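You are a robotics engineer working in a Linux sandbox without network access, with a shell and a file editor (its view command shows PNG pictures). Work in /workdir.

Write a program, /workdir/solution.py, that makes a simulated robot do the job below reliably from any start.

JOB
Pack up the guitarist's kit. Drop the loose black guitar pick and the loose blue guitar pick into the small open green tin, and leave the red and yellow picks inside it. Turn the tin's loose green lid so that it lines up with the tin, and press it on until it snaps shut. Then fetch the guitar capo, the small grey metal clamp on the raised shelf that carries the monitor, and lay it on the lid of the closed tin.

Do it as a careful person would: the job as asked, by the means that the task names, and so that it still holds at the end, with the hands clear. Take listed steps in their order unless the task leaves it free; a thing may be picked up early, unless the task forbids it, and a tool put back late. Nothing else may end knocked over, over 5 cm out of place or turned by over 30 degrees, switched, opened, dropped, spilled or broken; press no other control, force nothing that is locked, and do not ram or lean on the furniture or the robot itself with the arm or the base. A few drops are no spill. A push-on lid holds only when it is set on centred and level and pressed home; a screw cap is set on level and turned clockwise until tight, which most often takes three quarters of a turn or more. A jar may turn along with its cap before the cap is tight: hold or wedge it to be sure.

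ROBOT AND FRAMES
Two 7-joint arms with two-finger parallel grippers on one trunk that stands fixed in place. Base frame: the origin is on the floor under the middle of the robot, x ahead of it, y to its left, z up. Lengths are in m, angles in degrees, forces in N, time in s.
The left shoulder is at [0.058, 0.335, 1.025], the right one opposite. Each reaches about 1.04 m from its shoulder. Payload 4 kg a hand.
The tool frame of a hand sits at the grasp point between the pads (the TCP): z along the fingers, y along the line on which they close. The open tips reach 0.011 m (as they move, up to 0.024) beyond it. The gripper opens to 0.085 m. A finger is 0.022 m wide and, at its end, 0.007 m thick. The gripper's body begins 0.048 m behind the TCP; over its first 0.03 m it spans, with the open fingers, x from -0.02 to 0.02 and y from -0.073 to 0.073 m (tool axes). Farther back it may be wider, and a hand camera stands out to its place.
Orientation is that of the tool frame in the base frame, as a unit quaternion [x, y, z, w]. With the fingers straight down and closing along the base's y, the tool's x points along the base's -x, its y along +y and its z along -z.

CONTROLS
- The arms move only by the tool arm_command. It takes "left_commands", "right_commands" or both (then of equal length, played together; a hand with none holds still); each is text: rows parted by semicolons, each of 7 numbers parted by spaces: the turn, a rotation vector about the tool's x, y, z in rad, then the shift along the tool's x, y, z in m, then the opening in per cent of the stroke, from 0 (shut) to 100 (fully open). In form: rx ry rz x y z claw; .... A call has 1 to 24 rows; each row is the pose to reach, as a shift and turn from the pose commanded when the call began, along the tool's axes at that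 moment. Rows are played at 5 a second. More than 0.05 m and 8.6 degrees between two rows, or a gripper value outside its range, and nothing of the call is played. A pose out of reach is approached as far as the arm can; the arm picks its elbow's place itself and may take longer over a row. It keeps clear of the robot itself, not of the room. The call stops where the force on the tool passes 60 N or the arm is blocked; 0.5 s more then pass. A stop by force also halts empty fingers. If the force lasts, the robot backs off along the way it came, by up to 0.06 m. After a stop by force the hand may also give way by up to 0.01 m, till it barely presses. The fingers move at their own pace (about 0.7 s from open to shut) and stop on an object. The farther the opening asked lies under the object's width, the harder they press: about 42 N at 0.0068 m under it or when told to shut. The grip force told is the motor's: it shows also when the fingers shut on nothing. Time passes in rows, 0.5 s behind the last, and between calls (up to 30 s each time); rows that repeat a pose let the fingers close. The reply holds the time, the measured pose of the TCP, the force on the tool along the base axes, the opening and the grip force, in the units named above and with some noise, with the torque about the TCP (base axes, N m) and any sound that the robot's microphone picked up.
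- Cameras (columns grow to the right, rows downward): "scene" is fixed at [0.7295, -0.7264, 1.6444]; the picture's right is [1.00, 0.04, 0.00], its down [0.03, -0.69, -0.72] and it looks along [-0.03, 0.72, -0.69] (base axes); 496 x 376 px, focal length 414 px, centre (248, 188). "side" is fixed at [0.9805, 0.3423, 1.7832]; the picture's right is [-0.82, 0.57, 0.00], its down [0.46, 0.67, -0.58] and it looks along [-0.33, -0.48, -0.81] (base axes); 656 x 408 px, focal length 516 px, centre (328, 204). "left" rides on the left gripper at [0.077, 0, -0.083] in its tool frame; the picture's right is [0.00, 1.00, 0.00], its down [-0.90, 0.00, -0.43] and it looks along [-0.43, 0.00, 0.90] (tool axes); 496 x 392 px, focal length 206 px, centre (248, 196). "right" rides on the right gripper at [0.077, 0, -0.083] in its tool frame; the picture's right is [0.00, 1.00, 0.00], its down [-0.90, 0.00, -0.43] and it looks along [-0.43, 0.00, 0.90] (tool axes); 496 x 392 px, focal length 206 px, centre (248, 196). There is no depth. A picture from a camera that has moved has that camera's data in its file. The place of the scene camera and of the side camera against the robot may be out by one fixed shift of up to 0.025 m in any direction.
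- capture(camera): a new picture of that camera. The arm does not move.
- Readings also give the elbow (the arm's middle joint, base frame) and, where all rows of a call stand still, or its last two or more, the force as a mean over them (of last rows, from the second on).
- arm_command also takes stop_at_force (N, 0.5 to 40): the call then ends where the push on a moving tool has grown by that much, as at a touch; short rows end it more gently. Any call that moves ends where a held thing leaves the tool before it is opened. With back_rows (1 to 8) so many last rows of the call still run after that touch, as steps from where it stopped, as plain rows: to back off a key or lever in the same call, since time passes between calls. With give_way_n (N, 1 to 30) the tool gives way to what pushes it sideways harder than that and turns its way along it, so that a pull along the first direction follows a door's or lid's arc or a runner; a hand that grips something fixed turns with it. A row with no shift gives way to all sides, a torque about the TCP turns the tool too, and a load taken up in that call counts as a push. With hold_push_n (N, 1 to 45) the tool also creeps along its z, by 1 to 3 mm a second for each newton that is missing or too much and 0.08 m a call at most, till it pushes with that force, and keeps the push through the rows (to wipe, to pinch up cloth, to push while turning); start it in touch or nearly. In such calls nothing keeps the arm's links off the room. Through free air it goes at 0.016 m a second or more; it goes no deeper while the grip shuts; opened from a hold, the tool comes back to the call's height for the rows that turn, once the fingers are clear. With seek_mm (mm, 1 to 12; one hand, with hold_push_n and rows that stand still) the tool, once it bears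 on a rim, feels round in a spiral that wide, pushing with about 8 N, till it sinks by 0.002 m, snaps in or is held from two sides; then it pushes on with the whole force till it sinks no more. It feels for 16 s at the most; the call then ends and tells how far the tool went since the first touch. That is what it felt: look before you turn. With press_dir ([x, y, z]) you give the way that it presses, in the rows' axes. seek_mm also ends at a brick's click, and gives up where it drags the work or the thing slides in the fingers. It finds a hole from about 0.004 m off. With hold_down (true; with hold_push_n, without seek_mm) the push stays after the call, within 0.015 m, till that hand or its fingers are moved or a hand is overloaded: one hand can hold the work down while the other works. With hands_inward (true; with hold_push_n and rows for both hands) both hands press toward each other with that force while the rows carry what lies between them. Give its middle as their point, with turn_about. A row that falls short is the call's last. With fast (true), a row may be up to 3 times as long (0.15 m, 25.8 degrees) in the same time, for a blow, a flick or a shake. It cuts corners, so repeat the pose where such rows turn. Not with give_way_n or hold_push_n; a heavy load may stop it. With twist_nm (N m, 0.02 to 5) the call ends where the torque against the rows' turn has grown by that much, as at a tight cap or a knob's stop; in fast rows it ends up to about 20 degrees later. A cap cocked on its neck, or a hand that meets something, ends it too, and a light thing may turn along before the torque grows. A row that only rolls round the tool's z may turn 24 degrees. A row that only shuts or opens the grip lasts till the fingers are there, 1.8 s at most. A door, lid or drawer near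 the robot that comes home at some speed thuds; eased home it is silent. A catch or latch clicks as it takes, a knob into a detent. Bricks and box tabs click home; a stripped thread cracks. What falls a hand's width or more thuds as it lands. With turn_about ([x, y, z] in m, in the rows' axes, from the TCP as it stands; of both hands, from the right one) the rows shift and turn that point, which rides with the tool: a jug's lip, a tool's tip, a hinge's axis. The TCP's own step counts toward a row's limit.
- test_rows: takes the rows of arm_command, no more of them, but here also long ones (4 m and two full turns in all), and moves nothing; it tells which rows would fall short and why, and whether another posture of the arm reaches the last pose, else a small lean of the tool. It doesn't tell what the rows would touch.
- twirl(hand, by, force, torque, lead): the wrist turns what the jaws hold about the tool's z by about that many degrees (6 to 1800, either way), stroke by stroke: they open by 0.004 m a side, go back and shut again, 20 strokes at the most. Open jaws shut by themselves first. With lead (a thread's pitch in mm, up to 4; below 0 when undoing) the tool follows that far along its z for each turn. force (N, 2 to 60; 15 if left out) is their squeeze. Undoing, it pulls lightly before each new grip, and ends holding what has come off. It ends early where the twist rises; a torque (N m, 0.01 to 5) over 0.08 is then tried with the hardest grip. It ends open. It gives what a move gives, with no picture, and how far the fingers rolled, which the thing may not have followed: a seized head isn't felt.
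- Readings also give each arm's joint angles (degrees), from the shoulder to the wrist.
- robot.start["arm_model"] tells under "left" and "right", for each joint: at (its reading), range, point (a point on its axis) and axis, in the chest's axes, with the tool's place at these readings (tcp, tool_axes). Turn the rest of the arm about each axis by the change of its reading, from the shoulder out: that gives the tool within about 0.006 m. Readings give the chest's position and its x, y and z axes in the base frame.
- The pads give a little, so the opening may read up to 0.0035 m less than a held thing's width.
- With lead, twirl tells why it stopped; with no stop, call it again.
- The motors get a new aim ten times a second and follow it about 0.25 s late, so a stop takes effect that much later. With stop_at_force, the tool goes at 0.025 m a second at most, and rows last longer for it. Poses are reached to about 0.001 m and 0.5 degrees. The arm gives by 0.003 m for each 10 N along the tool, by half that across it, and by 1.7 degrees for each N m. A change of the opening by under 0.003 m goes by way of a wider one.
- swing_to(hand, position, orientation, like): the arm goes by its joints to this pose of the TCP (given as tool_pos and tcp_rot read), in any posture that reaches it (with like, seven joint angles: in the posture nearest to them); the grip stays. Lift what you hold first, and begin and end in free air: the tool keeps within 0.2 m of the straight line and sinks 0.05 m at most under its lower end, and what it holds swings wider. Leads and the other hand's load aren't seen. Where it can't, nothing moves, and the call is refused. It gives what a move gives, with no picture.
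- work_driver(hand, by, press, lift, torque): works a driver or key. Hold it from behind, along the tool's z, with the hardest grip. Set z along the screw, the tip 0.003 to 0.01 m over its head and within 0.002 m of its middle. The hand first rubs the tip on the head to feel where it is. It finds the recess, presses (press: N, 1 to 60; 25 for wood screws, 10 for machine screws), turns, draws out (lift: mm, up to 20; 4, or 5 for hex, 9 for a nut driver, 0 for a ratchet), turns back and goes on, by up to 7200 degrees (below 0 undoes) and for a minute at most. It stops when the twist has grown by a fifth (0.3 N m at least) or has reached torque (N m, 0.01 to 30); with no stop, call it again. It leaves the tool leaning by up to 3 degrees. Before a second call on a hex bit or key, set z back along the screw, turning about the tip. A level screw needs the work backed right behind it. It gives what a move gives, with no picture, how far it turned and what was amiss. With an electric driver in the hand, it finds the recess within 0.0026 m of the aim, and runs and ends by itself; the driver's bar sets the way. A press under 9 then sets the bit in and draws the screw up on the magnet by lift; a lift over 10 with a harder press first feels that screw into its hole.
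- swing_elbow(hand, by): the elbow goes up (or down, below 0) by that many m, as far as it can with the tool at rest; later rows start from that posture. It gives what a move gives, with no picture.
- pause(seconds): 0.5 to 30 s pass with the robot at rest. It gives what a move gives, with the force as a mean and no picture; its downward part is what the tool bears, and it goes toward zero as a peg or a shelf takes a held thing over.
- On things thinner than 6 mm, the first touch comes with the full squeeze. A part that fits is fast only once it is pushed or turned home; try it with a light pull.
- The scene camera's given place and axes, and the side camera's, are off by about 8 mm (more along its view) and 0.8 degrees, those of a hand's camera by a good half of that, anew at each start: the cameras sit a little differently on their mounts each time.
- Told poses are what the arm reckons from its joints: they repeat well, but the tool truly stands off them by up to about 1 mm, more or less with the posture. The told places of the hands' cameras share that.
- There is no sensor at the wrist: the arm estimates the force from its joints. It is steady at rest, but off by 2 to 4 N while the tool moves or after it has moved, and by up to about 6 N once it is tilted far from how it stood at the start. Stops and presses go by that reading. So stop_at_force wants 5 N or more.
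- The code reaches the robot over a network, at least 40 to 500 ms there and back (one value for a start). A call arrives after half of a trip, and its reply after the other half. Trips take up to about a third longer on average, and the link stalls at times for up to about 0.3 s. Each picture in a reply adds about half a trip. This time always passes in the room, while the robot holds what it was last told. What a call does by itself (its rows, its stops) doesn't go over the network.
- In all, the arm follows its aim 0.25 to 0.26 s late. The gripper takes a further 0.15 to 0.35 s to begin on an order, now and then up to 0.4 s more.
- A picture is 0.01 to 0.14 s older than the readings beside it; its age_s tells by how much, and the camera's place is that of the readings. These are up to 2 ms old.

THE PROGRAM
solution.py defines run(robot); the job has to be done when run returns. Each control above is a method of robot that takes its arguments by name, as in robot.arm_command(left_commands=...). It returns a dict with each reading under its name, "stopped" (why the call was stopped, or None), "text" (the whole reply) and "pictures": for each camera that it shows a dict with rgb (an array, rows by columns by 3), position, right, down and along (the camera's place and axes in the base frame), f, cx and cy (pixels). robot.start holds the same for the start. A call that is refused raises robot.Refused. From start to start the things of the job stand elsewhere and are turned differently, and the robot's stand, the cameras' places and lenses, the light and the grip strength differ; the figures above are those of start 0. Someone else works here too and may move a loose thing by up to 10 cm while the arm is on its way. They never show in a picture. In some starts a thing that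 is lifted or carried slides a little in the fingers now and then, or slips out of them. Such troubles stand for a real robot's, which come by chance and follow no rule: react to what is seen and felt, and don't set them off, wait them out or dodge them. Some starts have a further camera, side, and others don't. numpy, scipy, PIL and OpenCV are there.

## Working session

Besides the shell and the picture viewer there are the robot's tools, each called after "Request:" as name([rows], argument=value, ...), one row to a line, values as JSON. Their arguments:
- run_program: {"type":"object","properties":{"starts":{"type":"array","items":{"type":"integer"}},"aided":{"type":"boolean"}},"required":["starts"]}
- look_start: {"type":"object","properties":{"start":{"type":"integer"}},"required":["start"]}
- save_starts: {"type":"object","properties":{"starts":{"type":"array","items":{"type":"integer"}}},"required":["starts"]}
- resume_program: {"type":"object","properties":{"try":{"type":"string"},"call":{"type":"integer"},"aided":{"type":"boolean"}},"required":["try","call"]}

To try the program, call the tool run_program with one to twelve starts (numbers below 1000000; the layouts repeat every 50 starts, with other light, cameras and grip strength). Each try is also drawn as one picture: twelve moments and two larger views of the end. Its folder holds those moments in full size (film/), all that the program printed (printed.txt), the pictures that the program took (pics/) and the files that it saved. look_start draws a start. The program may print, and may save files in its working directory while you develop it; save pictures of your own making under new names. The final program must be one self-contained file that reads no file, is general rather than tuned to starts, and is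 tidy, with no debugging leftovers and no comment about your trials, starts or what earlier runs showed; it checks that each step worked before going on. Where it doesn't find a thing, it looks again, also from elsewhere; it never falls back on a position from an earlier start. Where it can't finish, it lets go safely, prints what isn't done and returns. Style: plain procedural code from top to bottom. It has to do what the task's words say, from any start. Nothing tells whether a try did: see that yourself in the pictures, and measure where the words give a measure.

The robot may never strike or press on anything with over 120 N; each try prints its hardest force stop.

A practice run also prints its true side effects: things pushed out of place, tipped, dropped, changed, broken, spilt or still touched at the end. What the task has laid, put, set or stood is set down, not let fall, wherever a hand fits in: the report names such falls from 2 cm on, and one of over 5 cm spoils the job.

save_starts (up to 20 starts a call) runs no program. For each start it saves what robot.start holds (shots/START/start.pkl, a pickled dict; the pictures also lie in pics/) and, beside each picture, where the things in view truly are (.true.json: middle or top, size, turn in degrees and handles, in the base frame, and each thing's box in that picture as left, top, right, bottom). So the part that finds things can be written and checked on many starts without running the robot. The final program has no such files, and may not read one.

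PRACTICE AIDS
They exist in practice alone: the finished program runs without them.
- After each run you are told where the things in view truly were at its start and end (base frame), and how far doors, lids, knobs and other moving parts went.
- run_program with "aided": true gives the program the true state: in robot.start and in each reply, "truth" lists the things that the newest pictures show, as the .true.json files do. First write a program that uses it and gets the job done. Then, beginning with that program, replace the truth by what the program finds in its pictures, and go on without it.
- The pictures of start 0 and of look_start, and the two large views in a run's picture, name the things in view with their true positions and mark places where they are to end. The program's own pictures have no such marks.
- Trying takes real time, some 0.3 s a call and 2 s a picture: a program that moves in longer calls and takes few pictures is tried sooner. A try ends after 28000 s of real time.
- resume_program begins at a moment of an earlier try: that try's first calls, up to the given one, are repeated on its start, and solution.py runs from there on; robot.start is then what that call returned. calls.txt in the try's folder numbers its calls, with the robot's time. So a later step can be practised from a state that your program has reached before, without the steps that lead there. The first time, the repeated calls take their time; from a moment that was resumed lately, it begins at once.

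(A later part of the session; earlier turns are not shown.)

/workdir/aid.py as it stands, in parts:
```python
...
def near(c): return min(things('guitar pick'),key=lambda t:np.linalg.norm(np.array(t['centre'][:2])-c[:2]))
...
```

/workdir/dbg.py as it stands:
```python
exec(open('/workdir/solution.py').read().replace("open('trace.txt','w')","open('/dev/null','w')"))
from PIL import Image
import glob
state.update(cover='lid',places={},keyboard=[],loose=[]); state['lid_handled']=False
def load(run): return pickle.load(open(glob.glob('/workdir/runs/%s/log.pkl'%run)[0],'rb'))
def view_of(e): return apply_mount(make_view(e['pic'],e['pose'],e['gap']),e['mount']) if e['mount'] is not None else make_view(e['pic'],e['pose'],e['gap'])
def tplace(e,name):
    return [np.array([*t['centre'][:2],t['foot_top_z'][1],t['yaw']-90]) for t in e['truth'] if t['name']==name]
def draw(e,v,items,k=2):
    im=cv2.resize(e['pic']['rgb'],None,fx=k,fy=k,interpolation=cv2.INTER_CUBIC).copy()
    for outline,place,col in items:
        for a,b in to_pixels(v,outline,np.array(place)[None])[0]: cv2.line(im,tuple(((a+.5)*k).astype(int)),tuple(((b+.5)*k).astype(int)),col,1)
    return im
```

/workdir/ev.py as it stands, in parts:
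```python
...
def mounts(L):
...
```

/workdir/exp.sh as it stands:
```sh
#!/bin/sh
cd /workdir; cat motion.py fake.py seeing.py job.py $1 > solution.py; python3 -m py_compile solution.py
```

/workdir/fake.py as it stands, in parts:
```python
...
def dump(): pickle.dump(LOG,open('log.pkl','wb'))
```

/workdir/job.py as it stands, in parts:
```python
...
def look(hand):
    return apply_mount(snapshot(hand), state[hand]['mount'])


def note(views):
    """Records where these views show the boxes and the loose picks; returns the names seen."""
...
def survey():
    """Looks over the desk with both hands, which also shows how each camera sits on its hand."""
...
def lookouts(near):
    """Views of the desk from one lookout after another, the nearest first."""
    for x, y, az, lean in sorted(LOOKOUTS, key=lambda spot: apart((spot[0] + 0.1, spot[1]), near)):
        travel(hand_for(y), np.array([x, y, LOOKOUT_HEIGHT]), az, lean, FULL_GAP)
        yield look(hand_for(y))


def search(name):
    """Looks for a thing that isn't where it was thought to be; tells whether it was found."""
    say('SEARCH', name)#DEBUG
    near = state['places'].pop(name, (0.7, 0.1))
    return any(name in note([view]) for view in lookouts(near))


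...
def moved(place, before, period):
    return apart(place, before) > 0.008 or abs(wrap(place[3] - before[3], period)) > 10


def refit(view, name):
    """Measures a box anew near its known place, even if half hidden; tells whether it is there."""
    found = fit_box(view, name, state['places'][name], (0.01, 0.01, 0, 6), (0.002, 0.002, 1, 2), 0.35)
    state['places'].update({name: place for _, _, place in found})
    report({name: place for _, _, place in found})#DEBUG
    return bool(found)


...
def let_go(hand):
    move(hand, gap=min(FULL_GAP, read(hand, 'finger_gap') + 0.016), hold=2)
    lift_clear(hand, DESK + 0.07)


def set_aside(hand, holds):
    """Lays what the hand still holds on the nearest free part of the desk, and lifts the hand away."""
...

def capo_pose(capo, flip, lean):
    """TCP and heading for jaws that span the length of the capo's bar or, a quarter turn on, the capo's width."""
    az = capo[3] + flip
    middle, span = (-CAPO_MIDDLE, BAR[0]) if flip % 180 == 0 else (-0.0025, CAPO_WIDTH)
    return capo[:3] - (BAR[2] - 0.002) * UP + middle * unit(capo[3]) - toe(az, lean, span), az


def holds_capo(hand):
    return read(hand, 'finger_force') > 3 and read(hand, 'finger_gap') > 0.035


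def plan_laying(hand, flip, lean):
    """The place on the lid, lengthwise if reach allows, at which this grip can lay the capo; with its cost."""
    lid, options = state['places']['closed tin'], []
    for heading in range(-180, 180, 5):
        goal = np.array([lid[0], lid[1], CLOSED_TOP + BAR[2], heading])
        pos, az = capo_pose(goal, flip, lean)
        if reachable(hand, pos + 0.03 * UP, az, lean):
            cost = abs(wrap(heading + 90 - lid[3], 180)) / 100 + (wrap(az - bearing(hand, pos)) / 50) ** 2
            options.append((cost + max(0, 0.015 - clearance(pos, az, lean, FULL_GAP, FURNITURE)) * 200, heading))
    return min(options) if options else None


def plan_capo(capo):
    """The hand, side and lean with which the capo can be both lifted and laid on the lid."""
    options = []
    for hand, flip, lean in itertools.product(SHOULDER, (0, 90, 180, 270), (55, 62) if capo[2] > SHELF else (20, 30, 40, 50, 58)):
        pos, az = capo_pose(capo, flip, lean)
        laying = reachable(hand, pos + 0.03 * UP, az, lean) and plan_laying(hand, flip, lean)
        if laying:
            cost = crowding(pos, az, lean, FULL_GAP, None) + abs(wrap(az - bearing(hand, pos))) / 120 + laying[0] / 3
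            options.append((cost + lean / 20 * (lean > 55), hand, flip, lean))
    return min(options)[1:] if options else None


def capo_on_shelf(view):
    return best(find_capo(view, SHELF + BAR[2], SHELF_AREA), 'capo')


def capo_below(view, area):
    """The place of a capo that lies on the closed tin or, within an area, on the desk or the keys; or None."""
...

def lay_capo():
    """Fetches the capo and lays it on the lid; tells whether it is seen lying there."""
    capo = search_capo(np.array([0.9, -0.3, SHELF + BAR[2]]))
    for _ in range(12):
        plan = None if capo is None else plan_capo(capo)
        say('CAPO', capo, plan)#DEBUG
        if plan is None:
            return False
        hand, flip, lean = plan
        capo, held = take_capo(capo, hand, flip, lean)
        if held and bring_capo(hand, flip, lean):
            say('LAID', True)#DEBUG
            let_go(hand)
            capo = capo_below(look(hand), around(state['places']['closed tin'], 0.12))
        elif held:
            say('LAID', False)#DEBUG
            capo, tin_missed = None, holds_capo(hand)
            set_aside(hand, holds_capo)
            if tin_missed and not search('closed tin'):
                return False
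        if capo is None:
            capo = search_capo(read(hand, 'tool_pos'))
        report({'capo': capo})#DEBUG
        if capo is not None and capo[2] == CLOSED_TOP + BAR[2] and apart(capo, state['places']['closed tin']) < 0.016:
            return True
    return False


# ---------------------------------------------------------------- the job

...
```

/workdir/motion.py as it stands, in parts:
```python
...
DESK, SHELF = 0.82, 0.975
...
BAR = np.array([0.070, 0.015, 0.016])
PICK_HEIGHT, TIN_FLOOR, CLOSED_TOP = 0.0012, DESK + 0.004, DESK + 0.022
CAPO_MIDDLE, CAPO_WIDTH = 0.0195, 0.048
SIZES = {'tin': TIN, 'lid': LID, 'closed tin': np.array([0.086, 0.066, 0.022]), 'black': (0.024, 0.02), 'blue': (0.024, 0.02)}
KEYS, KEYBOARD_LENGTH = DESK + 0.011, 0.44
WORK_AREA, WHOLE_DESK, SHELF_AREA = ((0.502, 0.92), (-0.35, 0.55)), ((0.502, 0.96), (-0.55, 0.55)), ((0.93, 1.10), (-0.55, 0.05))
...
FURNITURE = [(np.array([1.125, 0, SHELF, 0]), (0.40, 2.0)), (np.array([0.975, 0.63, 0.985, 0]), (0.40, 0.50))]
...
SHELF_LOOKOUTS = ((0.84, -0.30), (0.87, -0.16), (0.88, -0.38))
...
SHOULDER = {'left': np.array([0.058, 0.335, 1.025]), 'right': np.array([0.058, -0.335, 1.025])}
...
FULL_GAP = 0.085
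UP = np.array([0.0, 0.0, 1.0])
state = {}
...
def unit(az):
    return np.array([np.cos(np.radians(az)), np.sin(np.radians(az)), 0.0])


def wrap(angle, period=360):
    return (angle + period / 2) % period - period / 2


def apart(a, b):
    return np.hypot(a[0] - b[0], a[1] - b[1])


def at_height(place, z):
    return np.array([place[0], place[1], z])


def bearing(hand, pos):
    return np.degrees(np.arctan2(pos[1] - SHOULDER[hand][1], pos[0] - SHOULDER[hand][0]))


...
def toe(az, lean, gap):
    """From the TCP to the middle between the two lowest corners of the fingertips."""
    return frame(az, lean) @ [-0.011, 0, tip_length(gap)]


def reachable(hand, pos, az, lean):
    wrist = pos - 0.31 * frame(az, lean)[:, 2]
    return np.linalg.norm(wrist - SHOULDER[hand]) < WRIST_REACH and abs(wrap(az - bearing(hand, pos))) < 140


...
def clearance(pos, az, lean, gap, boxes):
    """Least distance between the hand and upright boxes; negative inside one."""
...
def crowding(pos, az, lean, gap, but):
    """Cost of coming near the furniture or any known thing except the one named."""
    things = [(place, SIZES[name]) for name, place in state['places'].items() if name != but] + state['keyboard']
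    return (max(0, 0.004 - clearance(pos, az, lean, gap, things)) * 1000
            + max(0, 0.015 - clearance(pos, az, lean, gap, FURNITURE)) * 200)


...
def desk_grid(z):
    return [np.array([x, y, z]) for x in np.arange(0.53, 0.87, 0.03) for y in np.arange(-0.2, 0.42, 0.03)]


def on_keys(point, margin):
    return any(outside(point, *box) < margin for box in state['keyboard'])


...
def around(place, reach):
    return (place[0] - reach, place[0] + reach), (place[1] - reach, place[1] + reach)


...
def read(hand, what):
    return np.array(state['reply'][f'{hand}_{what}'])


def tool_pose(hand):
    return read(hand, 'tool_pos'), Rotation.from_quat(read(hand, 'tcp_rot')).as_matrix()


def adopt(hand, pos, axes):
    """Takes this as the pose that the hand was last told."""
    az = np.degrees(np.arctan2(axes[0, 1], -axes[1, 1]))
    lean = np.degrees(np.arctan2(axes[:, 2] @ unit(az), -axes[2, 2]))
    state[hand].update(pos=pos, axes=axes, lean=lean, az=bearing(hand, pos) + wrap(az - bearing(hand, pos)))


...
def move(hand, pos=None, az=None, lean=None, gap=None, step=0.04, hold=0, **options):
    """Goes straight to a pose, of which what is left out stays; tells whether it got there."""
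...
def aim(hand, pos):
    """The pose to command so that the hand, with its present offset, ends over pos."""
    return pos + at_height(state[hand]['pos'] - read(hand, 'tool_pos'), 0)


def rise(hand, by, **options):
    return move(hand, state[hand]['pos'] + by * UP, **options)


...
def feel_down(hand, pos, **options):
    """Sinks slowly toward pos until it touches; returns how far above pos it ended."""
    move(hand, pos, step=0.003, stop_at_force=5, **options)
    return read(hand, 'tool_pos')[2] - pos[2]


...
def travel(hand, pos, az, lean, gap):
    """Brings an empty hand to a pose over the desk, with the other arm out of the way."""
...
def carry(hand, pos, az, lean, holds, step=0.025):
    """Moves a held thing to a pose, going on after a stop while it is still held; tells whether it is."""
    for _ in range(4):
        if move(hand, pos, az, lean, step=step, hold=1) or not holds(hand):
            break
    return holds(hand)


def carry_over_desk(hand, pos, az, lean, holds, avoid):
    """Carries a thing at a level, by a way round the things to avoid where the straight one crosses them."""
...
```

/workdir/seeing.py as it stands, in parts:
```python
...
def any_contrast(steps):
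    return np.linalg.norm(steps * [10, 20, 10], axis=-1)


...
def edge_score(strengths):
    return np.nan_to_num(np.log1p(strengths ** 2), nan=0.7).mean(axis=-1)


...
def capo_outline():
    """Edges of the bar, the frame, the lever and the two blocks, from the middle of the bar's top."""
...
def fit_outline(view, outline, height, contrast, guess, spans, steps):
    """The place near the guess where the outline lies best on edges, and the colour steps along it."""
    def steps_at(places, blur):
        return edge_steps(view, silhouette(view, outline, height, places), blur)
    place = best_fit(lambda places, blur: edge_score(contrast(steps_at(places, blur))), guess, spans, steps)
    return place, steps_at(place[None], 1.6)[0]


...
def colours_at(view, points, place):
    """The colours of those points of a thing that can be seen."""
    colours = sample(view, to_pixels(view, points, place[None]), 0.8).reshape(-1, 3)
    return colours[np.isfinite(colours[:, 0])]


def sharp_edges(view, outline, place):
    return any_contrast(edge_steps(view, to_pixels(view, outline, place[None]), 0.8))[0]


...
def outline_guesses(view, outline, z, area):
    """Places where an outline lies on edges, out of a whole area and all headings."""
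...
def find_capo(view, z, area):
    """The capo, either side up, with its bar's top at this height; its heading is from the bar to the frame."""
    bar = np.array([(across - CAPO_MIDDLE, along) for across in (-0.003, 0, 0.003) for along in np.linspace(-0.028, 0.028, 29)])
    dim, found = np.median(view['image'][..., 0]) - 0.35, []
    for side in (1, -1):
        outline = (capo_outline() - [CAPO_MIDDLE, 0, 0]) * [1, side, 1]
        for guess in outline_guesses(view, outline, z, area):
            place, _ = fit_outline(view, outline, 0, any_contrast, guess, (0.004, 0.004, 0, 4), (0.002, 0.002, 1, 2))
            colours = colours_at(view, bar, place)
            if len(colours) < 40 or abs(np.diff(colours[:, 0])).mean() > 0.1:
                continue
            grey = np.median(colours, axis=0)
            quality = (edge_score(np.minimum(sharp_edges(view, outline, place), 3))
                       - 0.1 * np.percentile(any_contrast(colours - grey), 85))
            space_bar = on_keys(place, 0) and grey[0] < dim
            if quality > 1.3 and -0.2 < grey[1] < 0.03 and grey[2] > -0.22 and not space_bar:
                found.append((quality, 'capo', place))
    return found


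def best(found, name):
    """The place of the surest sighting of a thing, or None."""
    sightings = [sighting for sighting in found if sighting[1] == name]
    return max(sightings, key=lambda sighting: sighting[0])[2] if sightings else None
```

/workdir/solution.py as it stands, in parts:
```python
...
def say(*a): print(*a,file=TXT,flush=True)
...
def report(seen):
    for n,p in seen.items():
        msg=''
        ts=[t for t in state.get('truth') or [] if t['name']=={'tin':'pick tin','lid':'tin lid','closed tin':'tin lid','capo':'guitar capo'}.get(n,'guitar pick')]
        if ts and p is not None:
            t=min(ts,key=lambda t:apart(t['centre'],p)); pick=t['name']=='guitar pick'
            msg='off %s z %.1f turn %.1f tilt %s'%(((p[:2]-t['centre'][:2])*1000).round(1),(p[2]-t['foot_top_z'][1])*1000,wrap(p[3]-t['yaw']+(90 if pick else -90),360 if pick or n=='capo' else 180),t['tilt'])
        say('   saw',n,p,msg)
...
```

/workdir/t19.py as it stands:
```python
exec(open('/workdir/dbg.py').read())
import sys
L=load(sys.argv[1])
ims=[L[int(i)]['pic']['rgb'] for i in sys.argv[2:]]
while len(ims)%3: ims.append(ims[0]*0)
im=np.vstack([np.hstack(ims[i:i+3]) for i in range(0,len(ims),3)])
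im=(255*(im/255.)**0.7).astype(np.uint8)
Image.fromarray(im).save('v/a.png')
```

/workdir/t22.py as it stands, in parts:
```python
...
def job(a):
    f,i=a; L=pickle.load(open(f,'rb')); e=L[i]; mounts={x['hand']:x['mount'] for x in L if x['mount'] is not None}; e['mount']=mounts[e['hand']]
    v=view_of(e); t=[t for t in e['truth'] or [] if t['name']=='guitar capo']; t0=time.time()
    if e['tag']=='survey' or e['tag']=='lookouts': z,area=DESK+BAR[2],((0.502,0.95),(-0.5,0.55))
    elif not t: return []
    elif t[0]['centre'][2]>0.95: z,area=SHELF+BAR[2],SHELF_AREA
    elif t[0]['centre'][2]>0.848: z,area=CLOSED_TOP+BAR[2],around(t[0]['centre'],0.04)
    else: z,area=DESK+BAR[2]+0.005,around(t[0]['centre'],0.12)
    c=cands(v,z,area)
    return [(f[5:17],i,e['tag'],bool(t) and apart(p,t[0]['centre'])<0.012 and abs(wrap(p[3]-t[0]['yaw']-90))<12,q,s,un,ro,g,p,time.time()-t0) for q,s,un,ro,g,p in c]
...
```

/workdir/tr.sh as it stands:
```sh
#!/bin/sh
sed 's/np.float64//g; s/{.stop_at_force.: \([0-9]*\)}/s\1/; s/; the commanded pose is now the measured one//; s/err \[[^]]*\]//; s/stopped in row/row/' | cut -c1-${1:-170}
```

```bash
cd /workdir && N=$(grep -n "SEARCH capo" runs/025_start69/trace.txt | head -1 | cut -d: -f1); sed -n "$N,\$p" runs/025_start69/trace.txt | ./tr.sh 200 | head -90
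```

```text
SEARCH capo [ 0.9   -0.3    0.991]
  r t=183 [ 0.84 -0.3   1.06] 0 55  F [1.3, -0.8, 1.5] g 0.085 0.0   
LOOK 6 right search_capo
CAPO [  0.9918  -0.3618   0.991  358.25  ] ('right', 0, 55)
  r t=186 [ 0.9507 -0.3605  1.0251] -2 55  F [0.5, -0.8, 1.3] g 0.085 0.0   
LOOK 7 right take_capo
   saw capo [  0.9874  -0.361    0.991  355.8125] off [-0.6 -3. ] z -9.0 turn -1.2 tilt 2
  r t=188 [ 0.9615 -0.3595  1.0171] -4 55  F [2.0, -1.7, 1.1] g 0.085 0.0   s8
  r t=191 [ 0.9615 -0.3595  0.9951] -4 55  F [0.5, -0.8, 0.6] g 0.085 0.0   s5
  r t=193 [ 0.9615 -0.3595  0.9951] -4 55  F [-0.2, -1.1, 1.6] g 0.0742 35.6   
  r t=194 [ 0.9615 -0.3595  1.0071] -4 55  F [0.4, -1.3, 1.3] g 0.0742 35.6   
  r t=195 [ 0.945  -0.3595  1.0071] -4 55  F [1.0, -1.2, 2.1] g 0.0742 36.0   
  r t=198 [ 0.845  -0.098   1.0071] 0 55  F [1.8, 1.3, 2.1] g 0.0547 0.1 row 9 (right hand): the held thing left the tool ['heard: thud, click, click, click'] 
LAID False
  r t=199 [ 0.886  -0.2016  1.0077] -1 55  F [0.8, -0.5, 0.3] g 0.0709 0.0   
SEARCH capo [ 0.8864 -0.2048  1.0075]
  r t=201 [ 0.84 -0.3   1.06] 0 55  F [-0.4, -0.8, 1.5] g 0.085 0.1   
LOOK 8 right search_capo
  r t=204 [ 0.87 -0.16  1.06] 0 55  F [0.5, -0.6, 2.6] g 0.085 0.1   
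LOOK 9 right search_capo
  r t=208 [ 0.88 -0.38  1.06] -0 55  F [0.4, -0.7, 1.2] g 0.085 0.0   
LOOK 10 right search_capo
  r t=211 [ 0.7   -0.22   0.955] 15 35  F [1.3, 0.0, 0.9] g 0.085 0.0   
LOOK 11 right lookouts
   saw capo [  0.7061  -0.17     0.849  265.1875] off [ 6.1 -1. ] z -6.0 turn 2.2 tilt 8
CAPO [  0.7061  -0.17     0.849  265.1875] ('right', 90, 20)
  r t=216 [ 0.6945 -0.1665  0.89  ] -5 20  F [-0.6, 0.9, 0.9] g 0.085 0.1   
  r t=217 [ 0.6945 -0.1665  0.8885] -5 20  F [-0.8, 0.6, 0.7] g 0.085 0.1   
LOOK 12 right take_capo
   saw capo None 
SEARCH capo [ 0.6946 -0.1696  0.8888]
  r t=221 [ 0.52  -0.18   0.955] 25 30  F [1.0, -1.5, 1.9] g 0.085 0.1   
LOOK 13 right lookouts
  r t=225 [ 0.7   -0.22   0.955] 15 35  F [-0.2, 0.6, 1.0] g 0.085 0.2   
LOOK 14 right lookouts
   saw capo [  0.7016  -0.1694   0.849  264.125 ] off [ 1.6 -0.4] z -6.0 turn 1.1 tilt 8
CAPO [  0.7016  -0.1694   0.849  264.125 ] ('right', 90, 20)
  r t=230 [ 0.6901 -0.1657  0.89  ] -6 20  F [0.0, 0.2, 1.1] g 0.085 0.0   
  r t=231 [ 0.6901 -0.1657  0.8885] -6 20  F [0.1, -0.1, 1.2] g 0.085 0.1   
LOOK 15 right take_capo
   saw capo None 
SEARCH capo [ 0.6904 -0.1683  0.8886]
  r t=234 [ 0.52  -0.18   0.955] 25 30  F [-0.4, -1.0, 0.6] g 0.085 0.0   
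LOOK 16 right lookouts
   saw capo [  0.7095  -0.1701   0.849  264.25  ] off [ 9.5 -1.1] z -6.0 turn 1.2 tilt 8
CAPO [  0.7095  -0.1701   0.849  264.25  ] ('right', 90, 20)
  r t=240 [ 0.6979 -0.1664  0.89  ] -6 20  F [-1.0, 0.3, 1.1] g 0.085 0.1   
  r t=242 [ 0.6979 -0.1664  0.8885] -6 20  F [-0.2, 0.9, 1.5] g 0.085 0.0   
LOOK 17 right take_capo
   saw capo None 
SEARCH capo [ 0.6985 -0.1695  0.889 ]
  r t=245 [ 0.52  -0.18   0.955] 25 30  F [-0.1, -0.5, 1.1] g 0.085 0.0   
LOOK 18 right lookouts
   saw capo [  0.709   -0.1701   0.849  263.1875] off [ 9.  -1.1] z -6.0 turn 0.2 tilt 8
CAPO [  0.709   -0.1701   0.849  263.1875] ('right', 90, 20)
  r t=250 [ 0.6975 -0.1662  0.89  ] -7 20  F [-0.2, 0.1, 0.1] g 0.085 0.0   
  r t=252 [ 0.6975 -0.1662  0.8885] -7 20  F [0.5, 0.5, 0.5] g 0.085 0.0   
LOOK 19 right take_capo
   saw capo [  0.7002  -0.17     0.849  263.5   ] off [ 0.2 -1. ] z -6.0 turn 0.5 tilt 8
   saw capo [  0.7002  -0.17     0.849  263.5   ] off [ 0.2 -1. ] z -6.0 turn 0.5 tilt 8
CAPO [  0.7002  -0.17     0.849  263.5   ] ('right', 90, 20)
  r t=254 [ 0.6887 -0.1662  0.8885] -6 20  F [0.3, -0.3, 0.6] g 0.085 0.0   
LOOK 20 right take_capo
   saw capo None 
SEARCH capo [ 0.689  -0.169   0.8883]
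  r t=258 [ 0.52  -0.18   0.955] 25 30  F [0.7, -0.2, -0.9] g 0.085 0.1   
LOOK 21 right lookouts
   saw capo [  0.7091  -0.1699   0.849  263.    ] off [ 9.1 -0.9] z -6.0 turn 0.0 tilt 8
CAPO [  0.7091  -0.1699   0.849  263.    ] ('right', 90, 20)
  r t=263 [ 0.6977 -0.1659  0.89  ] -7 20  F [1.7, -0.7, 2.7] g 0.085 0.1   
  r t=265 [ 0.6977 -0.1659  0.8885] -7 20  F [0.6, -0.5, 2.3] g 0.085 0.0   
LOOK 22 right take_capo
   saw capo [  0.7003  -0.1701   0.849  263.5   ] off [ 0.3 -1.1] z -6.0 turn 0.5 tilt 8
   saw capo [  0.7003  -0.1701   0.849  263.5   ] off [ 0.3 -1.1] z -6.0 turn 0.5 tilt 8
CAPO [  0.7003  -0.1701   0.849  263.5   ] ('right', 90, 20)
  r t=268 [ 0.6888 -0.1662  0.8885] -7 20  F [0.7, 0.2, 1.3] g 0.085 0.0   
LOOK 23 right take_capo
   saw capo None 
SEARCH capo [ 0.6896 -0.169   0.8888]
  r t=271 [ 0.52  -0.18   0.955] 25 30  F [-1.4, 0.3, 0.7] g 0.085 0.0   
LOOK 24 right lookouts
   saw capo [  0.7092  -0.1699   0.849  263.1875] off [ 9.2 -0.9] z -6.0 turn 0.2 tilt 8
CAPO [  0.7092  -0.1699   0.849  263.1875] ('right', 90, 20)
  r t=276 [ 0.6977 -0.166   0.89  ] -7 20  F [-0.1, 1.3, 1.1] g 0.085 0.1   
  r t=277 [ 0.6977 -0.166   0.8885] -7 20  F [0.4, 0.9, 0.4] g 0.085 0.1   
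LOOK 25 right take_capo
   saw capo None 
SEARCH capo [ 0.698  -0.1685  0.8886]
  r t=280 [ 0.52  -0.18   0.955] 25 30  F [-0.2, -0.9, 0.9] g 0.085 0.0   
LOOK 26 right lookouts
```

```bash
cd /workdir && python3 t19.py 025_start69 11 12 19; cat > t23.py <<'E'
exec(open('/workdir/dbg.py').read())
import sys
L=load(sys.argv[1]); state['keyboard']=[]
for i in map(int,sys.argv[2:]):
    e=L[i]; view=view_of(e); t=[t for t in e['truth'] if t['name']=='guitar capo'][0]
    bar = np.array([(across - CAPO_MIDDLE, along) for across in (-0.003, 0, 0.003) for along in np.linspace(-0.028, 0.028, 29)])
    for z in (0.836,0.843,0.849):
      for side in (1,-1):
        outline=(capo_outline() - [CAPO_MIDDLE, 0, 0])*[1,side,1]; out=[]
        for guess in outline_guesses(view, outline, z, around(t['centre'],0.12)):
            place, _ = fit_outline(view, outline, 0, any_contrast, guess, (0.004, 0.004, 0, 4), (0.002, 0.002, 1, 2))
            c=colours_at(view,bar,place)
            if len(c)<40 or apart(place,t['centre'])>0.02: continue
            g=np.median(c,0); un=np.percentile(any_contrast(c-g),85); es=edge_score(np.minimum(sharp_edges(view, outline, place), 3))
            out.append((round(float(es-0.1*un),2),round(float(un),1),round(float(abs(np.diff(c[:,0])).mean()),3),(g-[np.median(view['image'][...,0]),0,0]).round(2).tolist(),place.round(3).tolist()))
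        print(i,z,side,max(out) if out else None)
E
python3 t23.py 025_start69 12 19
```

```text
12 0.836 1 (0.74, 11.2, 0.086, [0.78, -0.04, -0.12], [0.7, -0.17, 0.836, 263.438])
12 0.836 -1 (0.73, 5.9, 0.278, [-0.63, -0.07, 0.0], [0.716, -0.18, 0.836, 46.562])
12 0.843 1 (0.61, 6.8, 0.281, [-0.49, -0.07, -0.07], [0.713, -0.174, 0.843, 47.75])
12 0.843 -1 (0.81, 5.8, 0.268, [-0.69, -0.07, -0.06], [0.719, -0.172, 0.843, 49.938])
12 0.849 1 (0.66, 6.1, 0.29, [-0.53, -0.07, -0.03], [0.717, -0.175, 0.849, 47.625])
12 0.849 -1 (0.81, 6.0, 0.254, [-0.64, -0.07, -0.07], [0.716, -0.172, 0.849, 54.375])
19 0.836 1 (1.41, 5.6, 0.084, [0.77, -0.04, -0.12], [0.7, -0.17, 0.836, 263.5])
19 0.836 -1 None
19 0.843 1 (0.74, 9.1, 0.088, [0.78, -0.04, -0.12], [0.704, -0.171, 0.843, 264.312])
19 0.843 -1 (0.67, 7.3, 0.256, [-0.57, -0.07, -0.12], [0.711, -0.168, 0.843, 62.5])
19 0.849 1 (0.71, 9.0, 0.091, [0.77, -0.04, -0.12], [0.707, -0.172, 0.849, 264.688])
19 0.849 -1 (0.73, 6.2, 0.261, [-0.64, -0.07, -0.11], [0.715, -0.17, 0.849, 58.25])
```

View /workdir/v/a.png

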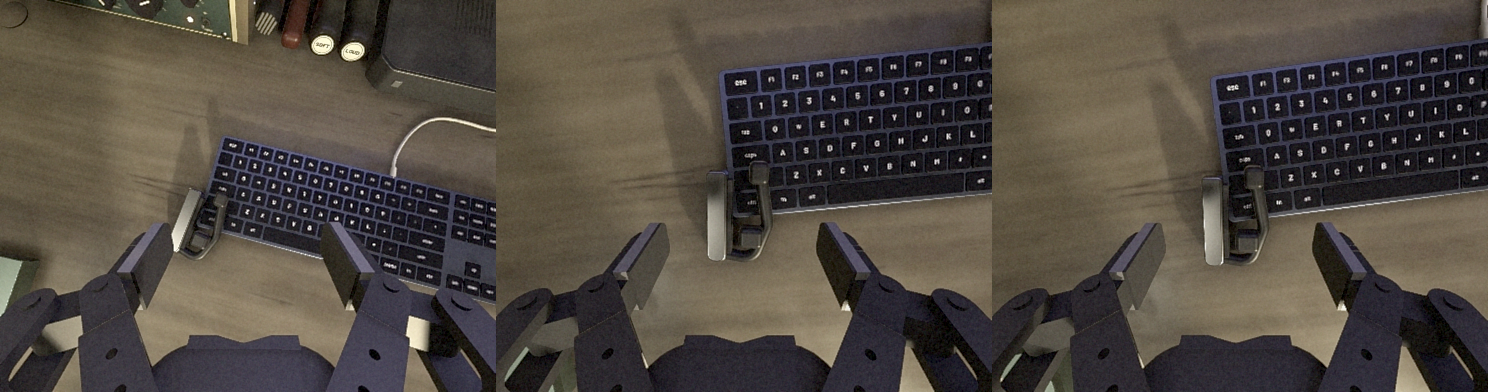

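```bash
cd /workdir && python3 - <<'E'
import pickle,glob
K={}
for f in ('025_start69','024_start69'):
  for e in pickle.load(open('runs/%s/log.pkl'%f,'rb')):
    for t in e['truth'] or []:
        if 'key' in t['name']: K[(t['centre'][0],tuple(t['foot_top_z']))]=t['name']
print(sorted(K.items()))
E
cat > t22.py <<'E'
exec(open('/workdir/dbg.py').read())
from multiprocessing import Pool
def cands(view,z,area):
    out=[]
    bar = np.array([(across - CAPO_MIDDLE, along) for across in (-0.003, 0, 0.003) for along in np.linspace(-0.028, 0.028, 29)])
    med=np.median(view['image'][...,0])
    for side in (1,-1):
        outline=(capo_outline() - [CAPO_MIDDLE, 0, 0])*[1,side,1]
        for guess in outline_guesses(view, outline, z, area):
            place, _ = fit_outline(view, outline, 0, any_contrast, guess, (0.004, 0.004, 0, 4), (0.002, 0.002, 1, 2))
            colours = colours_at(view, bar, place)
            if len(colours) > 40:
                grey = np.median(colours, axis=0); un=np.percentile(any_contrast(colours - grey), 85)
                q = edge_score(np.minimum(sharp_edges(view, outline, place), 3))
                d=np.abs(np.diff(colours[:,0]))
                if q > 1.3 and -0.2 < grey[1] < 0.03 and grey[2] > -0.3: out.append(dict(q=q,side=side,un=un,r80=np.percentile(d,80),grey=grey[0]-med,col=grey[1:],place=place))
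    return out
def job(a):
    f,i=a; L=pickle.load(open(f,'rb')); e=L[i]; mounts={x['hand']:x['mount'] for x in L if x['mount'] is not None}; e['mount']=mounts[e['hand']]
    v=view_of(e); t=[t for t in e['truth'] or [] if t['name']=='guitar capo']
    if e['tag']=='survey' or e['tag']=='lookouts': z,area=DESK+BAR[2],WHOLE_DESK
    elif not t: return []
    elif t[0]['centre'][2]>0.95: z,area=SHELF+BAR[2],SHELF_AREA
    elif t[0]['centre'][2]>0.848: z,area=CLOSED_TOP+BAR[2],around(t[0]['centre'],0.04)
    else: z,area=DESK+BAR[2],around(t[0]['centre'],0.12)
    c=cands(v,z,area)
    for x in c: x.update(f=f[5:16],i=i,tag=e['tag'],d=apart(x['place'],t[0]['centre']) if t else 9,true=bool(t) and apart(x['place'],t[0]['centre'])<0.014 and abs(wrap(x['place'][3]-t[0]['yaw']-90))<12)
    return c
jobs=[]
for f in sorted(glob.glob('runs/02[145]*/log.pkl')):
    L=pickle.load(open(f,'rb'))
    jobs+=[(f,i) for i,e in enumerate(L) if e['tag'] in('search_capo','take_capo','lay_capo') or i in(4,5) or (e['tag']=='lookouts' and '69' in f)]
pickle.dump(sum(Pool(2).map(job,jobs),[]),open('capo_stats.pkl','wb'))
E
OMP_NUM_THREADS=1 python3 t22.py; cat > t24.py <<'E'
import pickle,numpy as np
np.set_printoptions(precision=3,suppress=True,linewidth=200)
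R=pickle.load(open('capo_stats.pkl','rb'))
B={}
for r in R:
    if r['true'] and (k:=(r['f'],r['i'])) and (k not in B or r['q']>B[k]['q']): B[k]=r
T=list(B.values())
for k in('q','r80','grey'): print('true',k,np.percentile([r[k] for r in T],[0,2,10,50,90,98,100]))
print('true col',np.percentile([r['col'] for r in T],[0,100],axis=0).ravel())
F=[r for r in R if r['d']>0.06 and r['r80']<0.14 and not(r['grey']<-0.35 and 0.69<r['place'][0]<0.82)]
F.sort(key=lambda r:-r['q'])
for r in F[:14]: print(r['f'],r['i'],r['tag'],'q %.2f un %.1f r80 %.3f grey %.2f'%(r['q'],r['un'],r['r80'],r['grey']),r['col'],r['place'])
E
python3 t24.py
```

```text
true q [1.308 1.592 1.684 1.828 1.965 2.004 2.011]
true r80 [0.005 0.006 0.007 0.031 0.085 0.115 0.131]
true grey [-0.473 -0.284 -0.219  0.237  0.951  1.143  1.168]
true col [-0.131 -0.151 -0.013  0.395]
024_start80 5 survey q 1.53 un 7.3 r80 0.045 grey -0.69 [ 0.021 -0.212] [ 0.603  0.032  0.836 16.125]
021_start68 4 survey q 1.50 un 13.0 r80 0.092 grey 0.57 [ 0.003 -0.229] [  0.738   0.082   0.836 215.438]
021_start68 4 survey q 1.49 un 10.2 r80 0.096 grey 0.11 [ 0.001 -0.239] [  0.743   0.074   0.836 217.125]
024_start79 4 survey q 1.47 un 2.5 r80 0.029 grey -0.15 [ 0.014 -0.232] [  0.611   0.09    0.836 268.688]
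021_start68 5 survey q 1.46 un 8.8 r80 0.125 grey 0.37 [ 0.012 -0.232] [  0.739   0.078   0.836 215.312]
021_start60 5 survey q 1.44 un 3.2 r80 0.077 grey -0.43 [ 0.018 -0.218] [  0.568   0.027   0.836 276.062]
021_start64 4 survey q 1.44 un 22.8 r80 0.134 grey 0.18 [-0.191 -0.204] [ 0.614  0.016  0.836 28.   ]
021_start67 4 survey q 1.42 un 19.8 r80 0.080 grey -0.10 [-0.199  0.046] [ 0.766 -0.012  0.836 14.   ]
021_start68 4 survey q 1.42 un 25.8 r80 0.102 grey -0.21 [-0.027 -0.17 ] [ 0.726  0.082  0.836 58.   ]
021_start60 4 survey q 1.41 un 3.3 r80 0.044 grey -0.58 [ 0.002 -0.185] [  0.553   0.027   0.836 280.688]
021_start65 5 survey q 1.41 un 12.4 r80 0.070 grey -0.04 [ 0.026 -0.159] [  0.636  -0.074   0.836 332.625]
021_start68 5 survey q 1.38 un 12.1 r80 0.042 grey 0.08 [-0.011 -0.154] [ 0.745  0.062  0.836 17.875]
024_start75 4 survey q 1.38 un 23.2 r80 0.123 grey 0.25 [ 0.011 -0.137] [  0.549   0.007   0.836 272.875]
024_start80 5 survey q 1.38 un 7.1 r80 0.041 grey -0.67 [ 0.017 -0.227] [ 0.604  0.028  0.836 16.25 ]Traceback (most recent call last):
  File "<stdin>", line 6, in <module>
KeyError: 'foot_top_z'
```

```bash
cd /workdir && python3 - <<'E'
import pickle,glob,numpy as np
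K={}
for f in ('025_start69','024_start69'):
  for e in pickle.load(open('runs/%s/log.pkl'%f,'rb')):
    for t in e['truth'] or []:
        if 'key' in t['name']: K[t['centre'][0]]=t
for k in sorted(K): print({a:b for a,b in K[k].items() if a in('name','centre','size','top')})
print(K[k])
R=pickle.load(open('capo_stats.pkl','rb'))
F=[r for r in R if r['d']>0.06 and 0.69<r['place'][0]<0.82 and r['place'][1]<-0.1 and r['grey']>-0.35]
print(np.sort([r['r80'] for r in F])[:10].round(2))
F=[r for r in R if r['d']>0.06 and 0.69<r['place'][0]<0.82 and r['place'][1]<-0.1 and r['r80']<0.18]
print(np.sort([r['grey'] for r in F])[-10:].round(2))
E
```

```text
{'name': 'alt key', 'centre': [0.71, -0.226, 0.827]}
{'name': 'keypad enter key', 'centre': [0.719, -0.567, 0.827]}
{'name': 'letter z key', 'centre': [0.728, -0.215, 0.827]}
{'name': 'letter a key', 'centre': [0.747, -0.206, 0.827]}
{'name': 'tab key', 'centre': [0.765, -0.178, 0.827]}
{'name': 'grave key', 'centre': [0.783, -0.174, 0.827]}
{'name': 'function seven key', 'centre': [0.801, -0.311, 0.827]}
{'name': 'function seven key', 'centre': [0.801, -0.311, 0.827], 'handles': [[0.801, -0.311, 0.829]], 'moves': 'slides', 'axis': [0.0, 0.0, -1.0], 'now': -0.0, 'shut_open': [0.0, 0.002]}
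[0.49 0.52 0.68]
[-1.13 -1.06 -0.56 -0.55 -0.55 -0.54 -0.54 -0.53 -0.52 -0.5 ]
```

```bash
cd /workdir && python3 - <<'E'
def sub(s,a,b):
    assert s.count(a)==1,(s.count(a),a); return s.replace(a,b)
m=open('motion.py').read()
m=sub(m,"KEYS, KEYBOARD_LENGTH = DESK + 0.011, 0.44","KEYS, KEYBOARD_LENGTH = DESK + 0.009, 0.44")
m=sub(m,"np.arange(0.53, 0.87, 0.03)","np.arange(0.54, 0.85, 0.03)")
open('motion.py','w').write(m)
s=open('seeing.py').read()
i,j=s.index("            if len(colours) < 40 or"),s.index("                found.append((quality, 'capo', place))")
s=s[:i]+'''            if len(colours) < 40:
                continue
            grey, roughness = np.median(colours, axis=0), np.percentile(abs(np.diff(colours[:, 0])), 80)
            quality = edge_score(np.minimum(sharp_edges(view, outline, place), 3))
            space_bar = on_keys(place, 0) and grey[0] < dim
            if quality > 1.48 and roughness < 0.2 and -0.2 < grey[1] < 0.01 and grey[2] > -0.22 and not space_bar:
'''+s[j:]
open('seeing.py','w').write(s)
s=open('job.py').read()
i,j=s.index("def capo_pose"),s.index("# ---------------------------------------------------------------- the job")
s=s[:i]+'''def capo_pose(capo, flip, lean):
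    """TCP and heading for jaws that span the length of the capo's bar or, a quarter turn on, the capo's width."""
    az = capo[3] + flip
    middle, span = (-CAPO_MIDDLE, BAR[0]) if flip % 180 == 0 else (-0.0025, CAPO_WIDTH)
    pos = capo[:3] - (BAR[2] - 0.002) * UP + middle * unit(capo[3]) - toe(az, lean, span)
    while min(clearance(pos, az, lean, gap, state['keyboard']) for gap in (span, FULL_GAP)) < 0.002:
        pos = pos + 0.001 * UP
    return pos, az


def holds_capo(hand):
    return read(hand, 'finger_force') > 3 and read(hand, 'finger_gap') > 0.035


def capo_on(lid, heading):
    return np.array([lid[0], lid[1], CLOSED_TOP + BAR[2], heading])


def plan_laying(hand, flip, lean):
    """Cost and heading at which this grip lays the capo on the lid, lengthwise if reach allows; or None."""
    lid, options = state['places']['closed tin'], []
    for heading in range(-180, 180, 10):
        pos, az = capo_pose(capo_on(lid, heading), flip, lean)
        if reachable(hand, pos + 0.035 * UP, az, lean):
            cost = abs(wrap(heading + 90 - lid[3], 180)) / 100 + (wrap(az - bearing(hand, pos)) / 50) ** 2
            options.append((cost + max(0, 0.015 - clearance(pos, az, lean, FULL_GAP, FURNITURE)) * 200, heading))
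    return min(options) if options else None


def plan_capo(capo, misses):
    """The hand, side and lean with which the capo can be both lifted and laid on the lid; grips that missed cost more."""
    options = []
    leans = (55, 62) if capo[2] > SHELF else (20, 30, 40, 50, 58)
    for hand, flip, lean in itertools.product(SHOULDER, (0, 90, 180, 270), leans):
        pos, az = capo_pose(capo, flip, lean)
        laying = reachable(hand, pos + 0.03 * UP, az, lean) and plan_laying(hand, flip, lean)
        if laying:
            cost = (crowding(pos, az, lean, FULL_GAP, None) + abs(wrap(az - bearing(hand, pos))) / 120 + laying[0] / 3
                    + (lean > 55) + 1.5 * misses.count(flip))
            options.append((cost, hand, flip, lean))
    return min(options)[1:] if options else None


def capo_on_shelf(view):
    return best(find_capo(view, SHELF + BAR[2], SHELF_AREA), 'capo')


def capo_below(view, area):
    """The place of a capo that lies on the closed tin or within an area of the desk, or None."""
    on_lid = find_capo(view, CLOSED_TOP + BAR[2], around(state['places']['closed tin'], 0.04))
    return best(on_lid + find_capo(view, DESK + BAR[2], area), 'capo')


def search_capo(near):
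    """Looks for the capo round a point: on the shelf if the point is that high, then on the desk."""
    say('SEARCH capo', near)#DEBUG
    if near[2] > SHELF:
        for x, y in SHELF_LOOKOUTS:
            travel('right', np.array([x, y, SHELF + 0.085]), 0, 55, FULL_GAP)
            capo = capo_on_shelf(look('right'))
            if capo is not None:
                return capo
    for view in lookouts(near):
        capo = capo_below(view, WHOLE_DESK)
        if capo is not None:
            return capo
    return None


def take_capo(capo, plan, misses):
    """Grips the capo and lifts it. Returns the place at which it was last seen, or None, and whether it is held."""
    hand, flip, lean = plan
    pos, az = capo_pose(capo, flip, lean)
    travel(hand, pos + 0.03 * UP - 0.015 * unit(az), az, lean, FULL_GAP)
    seen = capo_on_shelf(look(hand)) if capo[2] > SHELF else capo_below(look(hand), around(capo, 0.12))
    report({'capo': seen})#DEBUG
    if seen is not None and moved(seen, capo, 360):
        return seen, False
    if seen is not None:
        pos, az = capo_pose(seen, flip, lean)
        pos = aim(hand, pos)
        move(hand, pos + 0.022 * UP, az, stop_at_force=8)
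        if feel_down(hand, pos) < 0.006:
            move(hand, gap=0.055 if flip % 180 == 0 else 0.03, hold=2)
            if carry(hand, state[hand]['pos'] + 0.012 * UP, az, lean, holds_capo, 0.005):
                return seen, True
        move(hand, gap=FULL_GAP, hold=2)
        rise(hand, 0.025)
    misses.append(flip)
    return seen, False


def bring_capo(hand, flip, lean):
    """Carries the held capo to the closed tin and lowers it onto the lid; tells whether it rests there."""
    arm = state[hand]
    level = capo_pose(capo_on((0, 0), 0), flip, lean)[0][2] + 0.028
    if arm['pos'][2] > SHELF and not carry(hand, np.array([0.84, *arm['pos'][1:]]), 0, lean, holds_capo):
        return False
    if not carry(hand, at_height(arm['pos'], level), None, lean, holds_capo):
        return False
    for _ in range(4):
        expected, laying = state['places']['closed tin'], plan_laying(hand, flip, lean)
        if laying is None:
            return False
        pos, az = capo_pose(capo_on(expected, laying[1]), flip, lean)
        if not carry_over_desk(hand, at_height(pos - 0.1 * unit(az), level), az, lean, holds_capo, state['keyboard']):
            return False
        view = look(hand)
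        if 'closed tin' not in note([view]) and not refit(view, 'closed tin'):
            carry(hand, arm['pos'] - 0.07 * unit(az), az, lean, holds_capo)
            if 'closed tin' not in note([look(hand)]):
                return False
        if apart(state['places']['closed tin'], expected) < 0.012:
            pos = pos + at_height(state['places']['closed tin'] - expected, 0)
            if not carry(hand, at_height(pos, level), az, lean, holds_capo):
                return False
            # A drooping capo touches early and is levelled by the next push.
            for _ in range(3):
                if feel_down(hand, pos - 0.006 * UP) < 0.01:
                    break
            return holds_capo(hand)
    return False


def lay_capo():
    """Fetches the capo and lays it on the lid; tells whether it is seen lying there."""
    capo, misses = search_capo(np.array([0.9, -0.3, SHELF + BAR[2]])), []
    for _ in range(16):
        plan = None if capo is None else plan_capo(capo, misses)
        say('CAPO', capo, plan)#DEBUG
        if plan is None:
            return False
        hand = plan[0]
        capo, held = take_capo(capo, plan, misses)
        laid = held and bring_capo(*plan)
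        if held: say('LAID', laid)#DEBUG
        if laid:
            let_go(hand)
            capo = capo_below(look(hand), around(state['places']['closed tin'], 0.12))
        elif held:
            capo, tin_missed = None, holds_capo(hand)
            set_aside(hand, holds_capo)
            if tin_missed and not search('closed tin'):
                return False
        if capo is None:
            capo = search_capo(read(hand, 'tool_pos'))
        report({'capo': capo})#DEBUG
        if laid and capo is not None and capo[2] > CLOSED_TOP and apart(capo, state['places']['closed tin']) < 0.016:
            return True
    return False


'''+s[j:]
open('job.py','w').write(s)
E
cat > e14.py <<'E'

def run(robot):
    state.update(robot=robot, reply=robot.start, places={}, keyboard=[], loose=[], cover='closed tin', lid_handled=False, snapped=False, turned=0)
    for hand in SHOULDER:
        state[hand] = {'gap': FULL_GAP, 'parked': False}
        adopt(hand, *tool_pose(hand))
    rng=np.random.default_rng(int(robot.start['time']*10)); real=globals()['bring_capo']; count=[0]
    def bad(hand,flip,lean):
        arm=state[hand]; count[0]+=1
        if count[0]>5: return real(hand,flip,lean)
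        if arm['pos'][2]>SHELF and not carry(hand,np.array([0.85,*arm['pos'][1:]]),0,lean,holds_capo): return False
        if not carry(hand,at_height(arm['pos'],max(0.9,arm['pos'][2])),None,lean,holds_capo): return False
        for _ in range(100):
            p=np.array([rng.uniform(0.72,0.86),rng.uniform(-0.38,-0.05),rng.uniform(0.93,1.0)]); az=rng.uniform(-25,25); ln=float(np.clip(lean+rng.uniform(-30,25),15,70))
            if hand=='left': p[1]+=0.25
            if reachable(hand,p,az,ln): break
        if not carry(hand,p,az,ln,holds_capo): return False
        say('DROP',p,az,ln-lean)
        move(hand,p+[-0.06,rng.uniform(-0.04,0.04),0],gap=FULL_GAP,step=0.025)
        return False
    globals()['bring_capo']=bad
    import re
    src=open('solution.py').read() if False else None
    try:
        survey()
        for k in range(3):
            r=lay_capo(); print('laid',r,count[0])
            if r: break
    finally: dump()
E
./exp.sh e14.py; for s in 69 72 75 79; do N=$(grep -n "SEARCH capo None" runs/024_start$s/trace.txt | head -1 | cut -d: -f1); K=$(head -$N runs/024_start$s/trace.txt | grep -c LOOK); echo $s $(grep capture runs/024_start$s/calls.txt | sed -n ${K}p); done
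```

```text
69 75 154.2 s capture
72 73 154.8 s capture
75 87 178.8 s capture
79 83 146.5 s capture
```

Request:
resume_program(try="024_start72", call=73, aided=true)

```text
start 72: the program ran to its end; ended at 1211 s after 491 calls; force stops 0; side effects: capo tipped; capo was dropped, not set down; picture: runs/026_start72/film.png
truly, at the start (base frame, m): guitar pick middle [0.532, 0.124, 0.821], turned 70.0 degrees; pick tin middle [0.671, -0.014, 0.83], turned -31.0 degrees; guitar pick middle [0.592, 0.11, 0.821], turned -160.0 degrees; guitar capo middle [0.988, -0.308, 0.987], turned -93.0 degrees; tin lid middle [0.63, 0.2, 0.824], turned -90.0 degrees
truly, at the end (base frame, m): guitar pick middle [0.682, -0.015, 0.825], turned 26.0 degrees; pick tin middle [0.681, -0.017, 0.83], turned -34.0 degrees; guitar pick middle [0.683, -0.015, 0.826], turned -153.0 degrees; guitar capo middle [0.769, 0.076, 0.831], turned -47.0 degrees; tin lid middle [0.681, -0.017, 0.838], turned -34.0 degrees; keypad plus key middle [0.765, -0.517, 0.827], slid to -0.0 (shut 0.0, open 0.002); keypad nine key middle [0.765, -0.499, 0.827], slid to -0.0 (shut 0.0, open 0.002); keypad equals key middle [0.746, -0.517, 0.827], slid to -0.0 (shut 0.0, open 0.002); keypad minus key middle [0.783, -0.517, 0.827], slid to -0.0 (shut 0.0, open 0.002); keypad six key middle [0.746, -0.499, 0.827], slid to -0.0 (shut 0.0, open 0.002); keypad star key middle [0.783, -0.499, 0.827], slid to -0.0 (shut 0.0, open 0.002); keypad eight key middle [0.765, -0.481, 0.827], slid to -0.0 (shut 0.0, open 0.002); keypad five key middle [0.746, -0.481, 0.827], slid to -0.0 (shut 0.0, open 0.002); keypad three key middle [0.728, -0.499, 0.827], slid to -0.0 (shut 0.0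, open 0.002); zoom key middle [0.801, -0.517, 0.827], slid to -0.0 (shut 0.0, open 0.002); keypad slash key middle [0.783, -0.481, 0.827], slid to -0.0 (shut 0.0, open 0.002)
truly, parts that move: keypad zero key slides from 0 (shut) to 2 (open) mm: -0 at the start, -0 to -0 on the way, -0 at the end; second ctrl key slides from 0 (shut) to 2 (open) mm: -0 at the start, -0 to -0 on the way, -0 at the end; pop filter turns from 0 (shut) to -60 (open) degrees: -0 at the start, -0 to -0 on the way, -0 at the end; second fn key slides from 0 (shut) to 2 (open) mm: -0 at the start, -0 to -0 on the way, -0 at the end; keypad enter key slides from 0 (shut) to 2 (open) mm: -0 at the start, -0 to -0 on the way, -0 at the end; menu key slides from 0 (shut) to 2 (open) mm: -0 at the start, -0 to -0 on the way, -0 at the end; second shift key slides from 0 (shut) to 2 (open) mm: -0 at the start, -0 to -0 on the way, -0 at the end; second alt key slides from 0 (shut) to 2 (open) mm: -0 at the start, -0 to -0 on the way, -0 at the end
laid False 3
laid False 3
laid False 3
```

Request:
resume_program(try="024_start75", call=87, aided=true)

```text
start 75: the program ran to its end; ended at 1275 s after 521 calls; force stops 0; side effects: capo tipped; capo was dropped, not set down; picture: runs/027_start75/film.png
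truly, at the start (base frame, m): guitar pick middle [0.78, -0.031, 0.821], turned -59.0 degrees; pick tin middle [0.554, 0.026, 0.83], turned 108.0 degrees; guitar pick middle [0.692, 0.017, 0.821], turned -102.0 degrees; guitar capo middle [0.988, -0.308, 0.987], turned -93.0 degrees; tin lid middle [0.63, 0.2, 0.824], turned -90.0 degrees; guitar pick middle [0.535, 0.022, 0.825], turned -162.0 degrees; guitar pick middle [0.57, 0.033, 0.825], turned -162.0 degrees
truly, at the end (base frame, m): guitar pick middle [0.556, 0.024, 0.826], turned -39.0 degrees; pick tin middle [0.559, 0.025, 0.83], turned 108.0 degrees; guitar pick middle [0.558, 0.026, 0.827], turned -145.0 degrees; guitar capo middle [0.748, -0.12, 0.838], turned -71.0 degrees; tin lid middle [0.559, 0.025, 0.838], turned -72.0 degrees; keypad equals key middle [0.746, -0.517, 0.827], slid to -0.0 (shut 0.0, open 0.002); keypad plus key middle [0.765, -0.517, 0.827], slid to -0.0 (shut 0.0, open 0.002); keypad six key middle [0.746, -0.499, 0.827], slid to -0.0 (shut 0.0, open 0.002); keypad nine key middle [0.765, -0.499, 0.827], slid to -0.0 (shut 0.0, open 0.002); keypad minus key middle [0.783, -0.517, 0.827], slid to -0.0 (shut 0.0, open 0.002); keypad three key middle [0.728, -0.499, 0.827], slid to -0.0 (shut 0.0, open 0.002); keypad star key middle [0.783, -0.499, 0.827], slid to -0.0 (shut 0.0, open 0.002); keypad five key middle [0.746, -0.481, 0.827], slid to -0.0 (shut 0.0, open 0.002); keypad eight key middle [0.765, -0.481, 0.827], slid to -0.0 (shut 0.0, open 0.002); keypad enter key middle [0.719, -0.517, 0.827], slid to -0.0 (shut 0.0, open 0.002); keypad two key middle [0.728, -0.481, 0.827], slid to -0.0 (shut 0.0, open 0.002)
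truly, parts that move: forward arrow key slides from 0 (shut) to 2 (open) mm: -0 at the start, -0 to -0 on the way, -0 at the end; keypad zero key slides from 0 (shut) to 2 (open) mm: -0 at the start, -0 to -0 on the way, -0 at the end; down arrow key slides from 0 (shut) to 2 (open) mm: -0 at the start, -0 to -0 on the way, -0 at the end; back arrow key slides from 0 (shut) to 2 (open) mm: -0 at the start, -0 to -0 on the way, -0 at the end; keypad dot key slides from 0 (shut) to 2 (open) mm: -0 at the start, -0 to -0 on the way, -0 at the end; second ctrl key slides from 0 (shut) to 2 (open) mm: -0 at the start, -0 to -0 on the way, -0 at the end; pop filter turns from 0 (shut) to -60 (open) degrees: -0 at the start, -0 to -0 on the way, -0 at the end; second fn key slides from 0 (shut) to 2 (open) mm: -0 at the start, -0 to -0 on the way, -0 at the end
laid False 4
laid False 4
laid False 4
```

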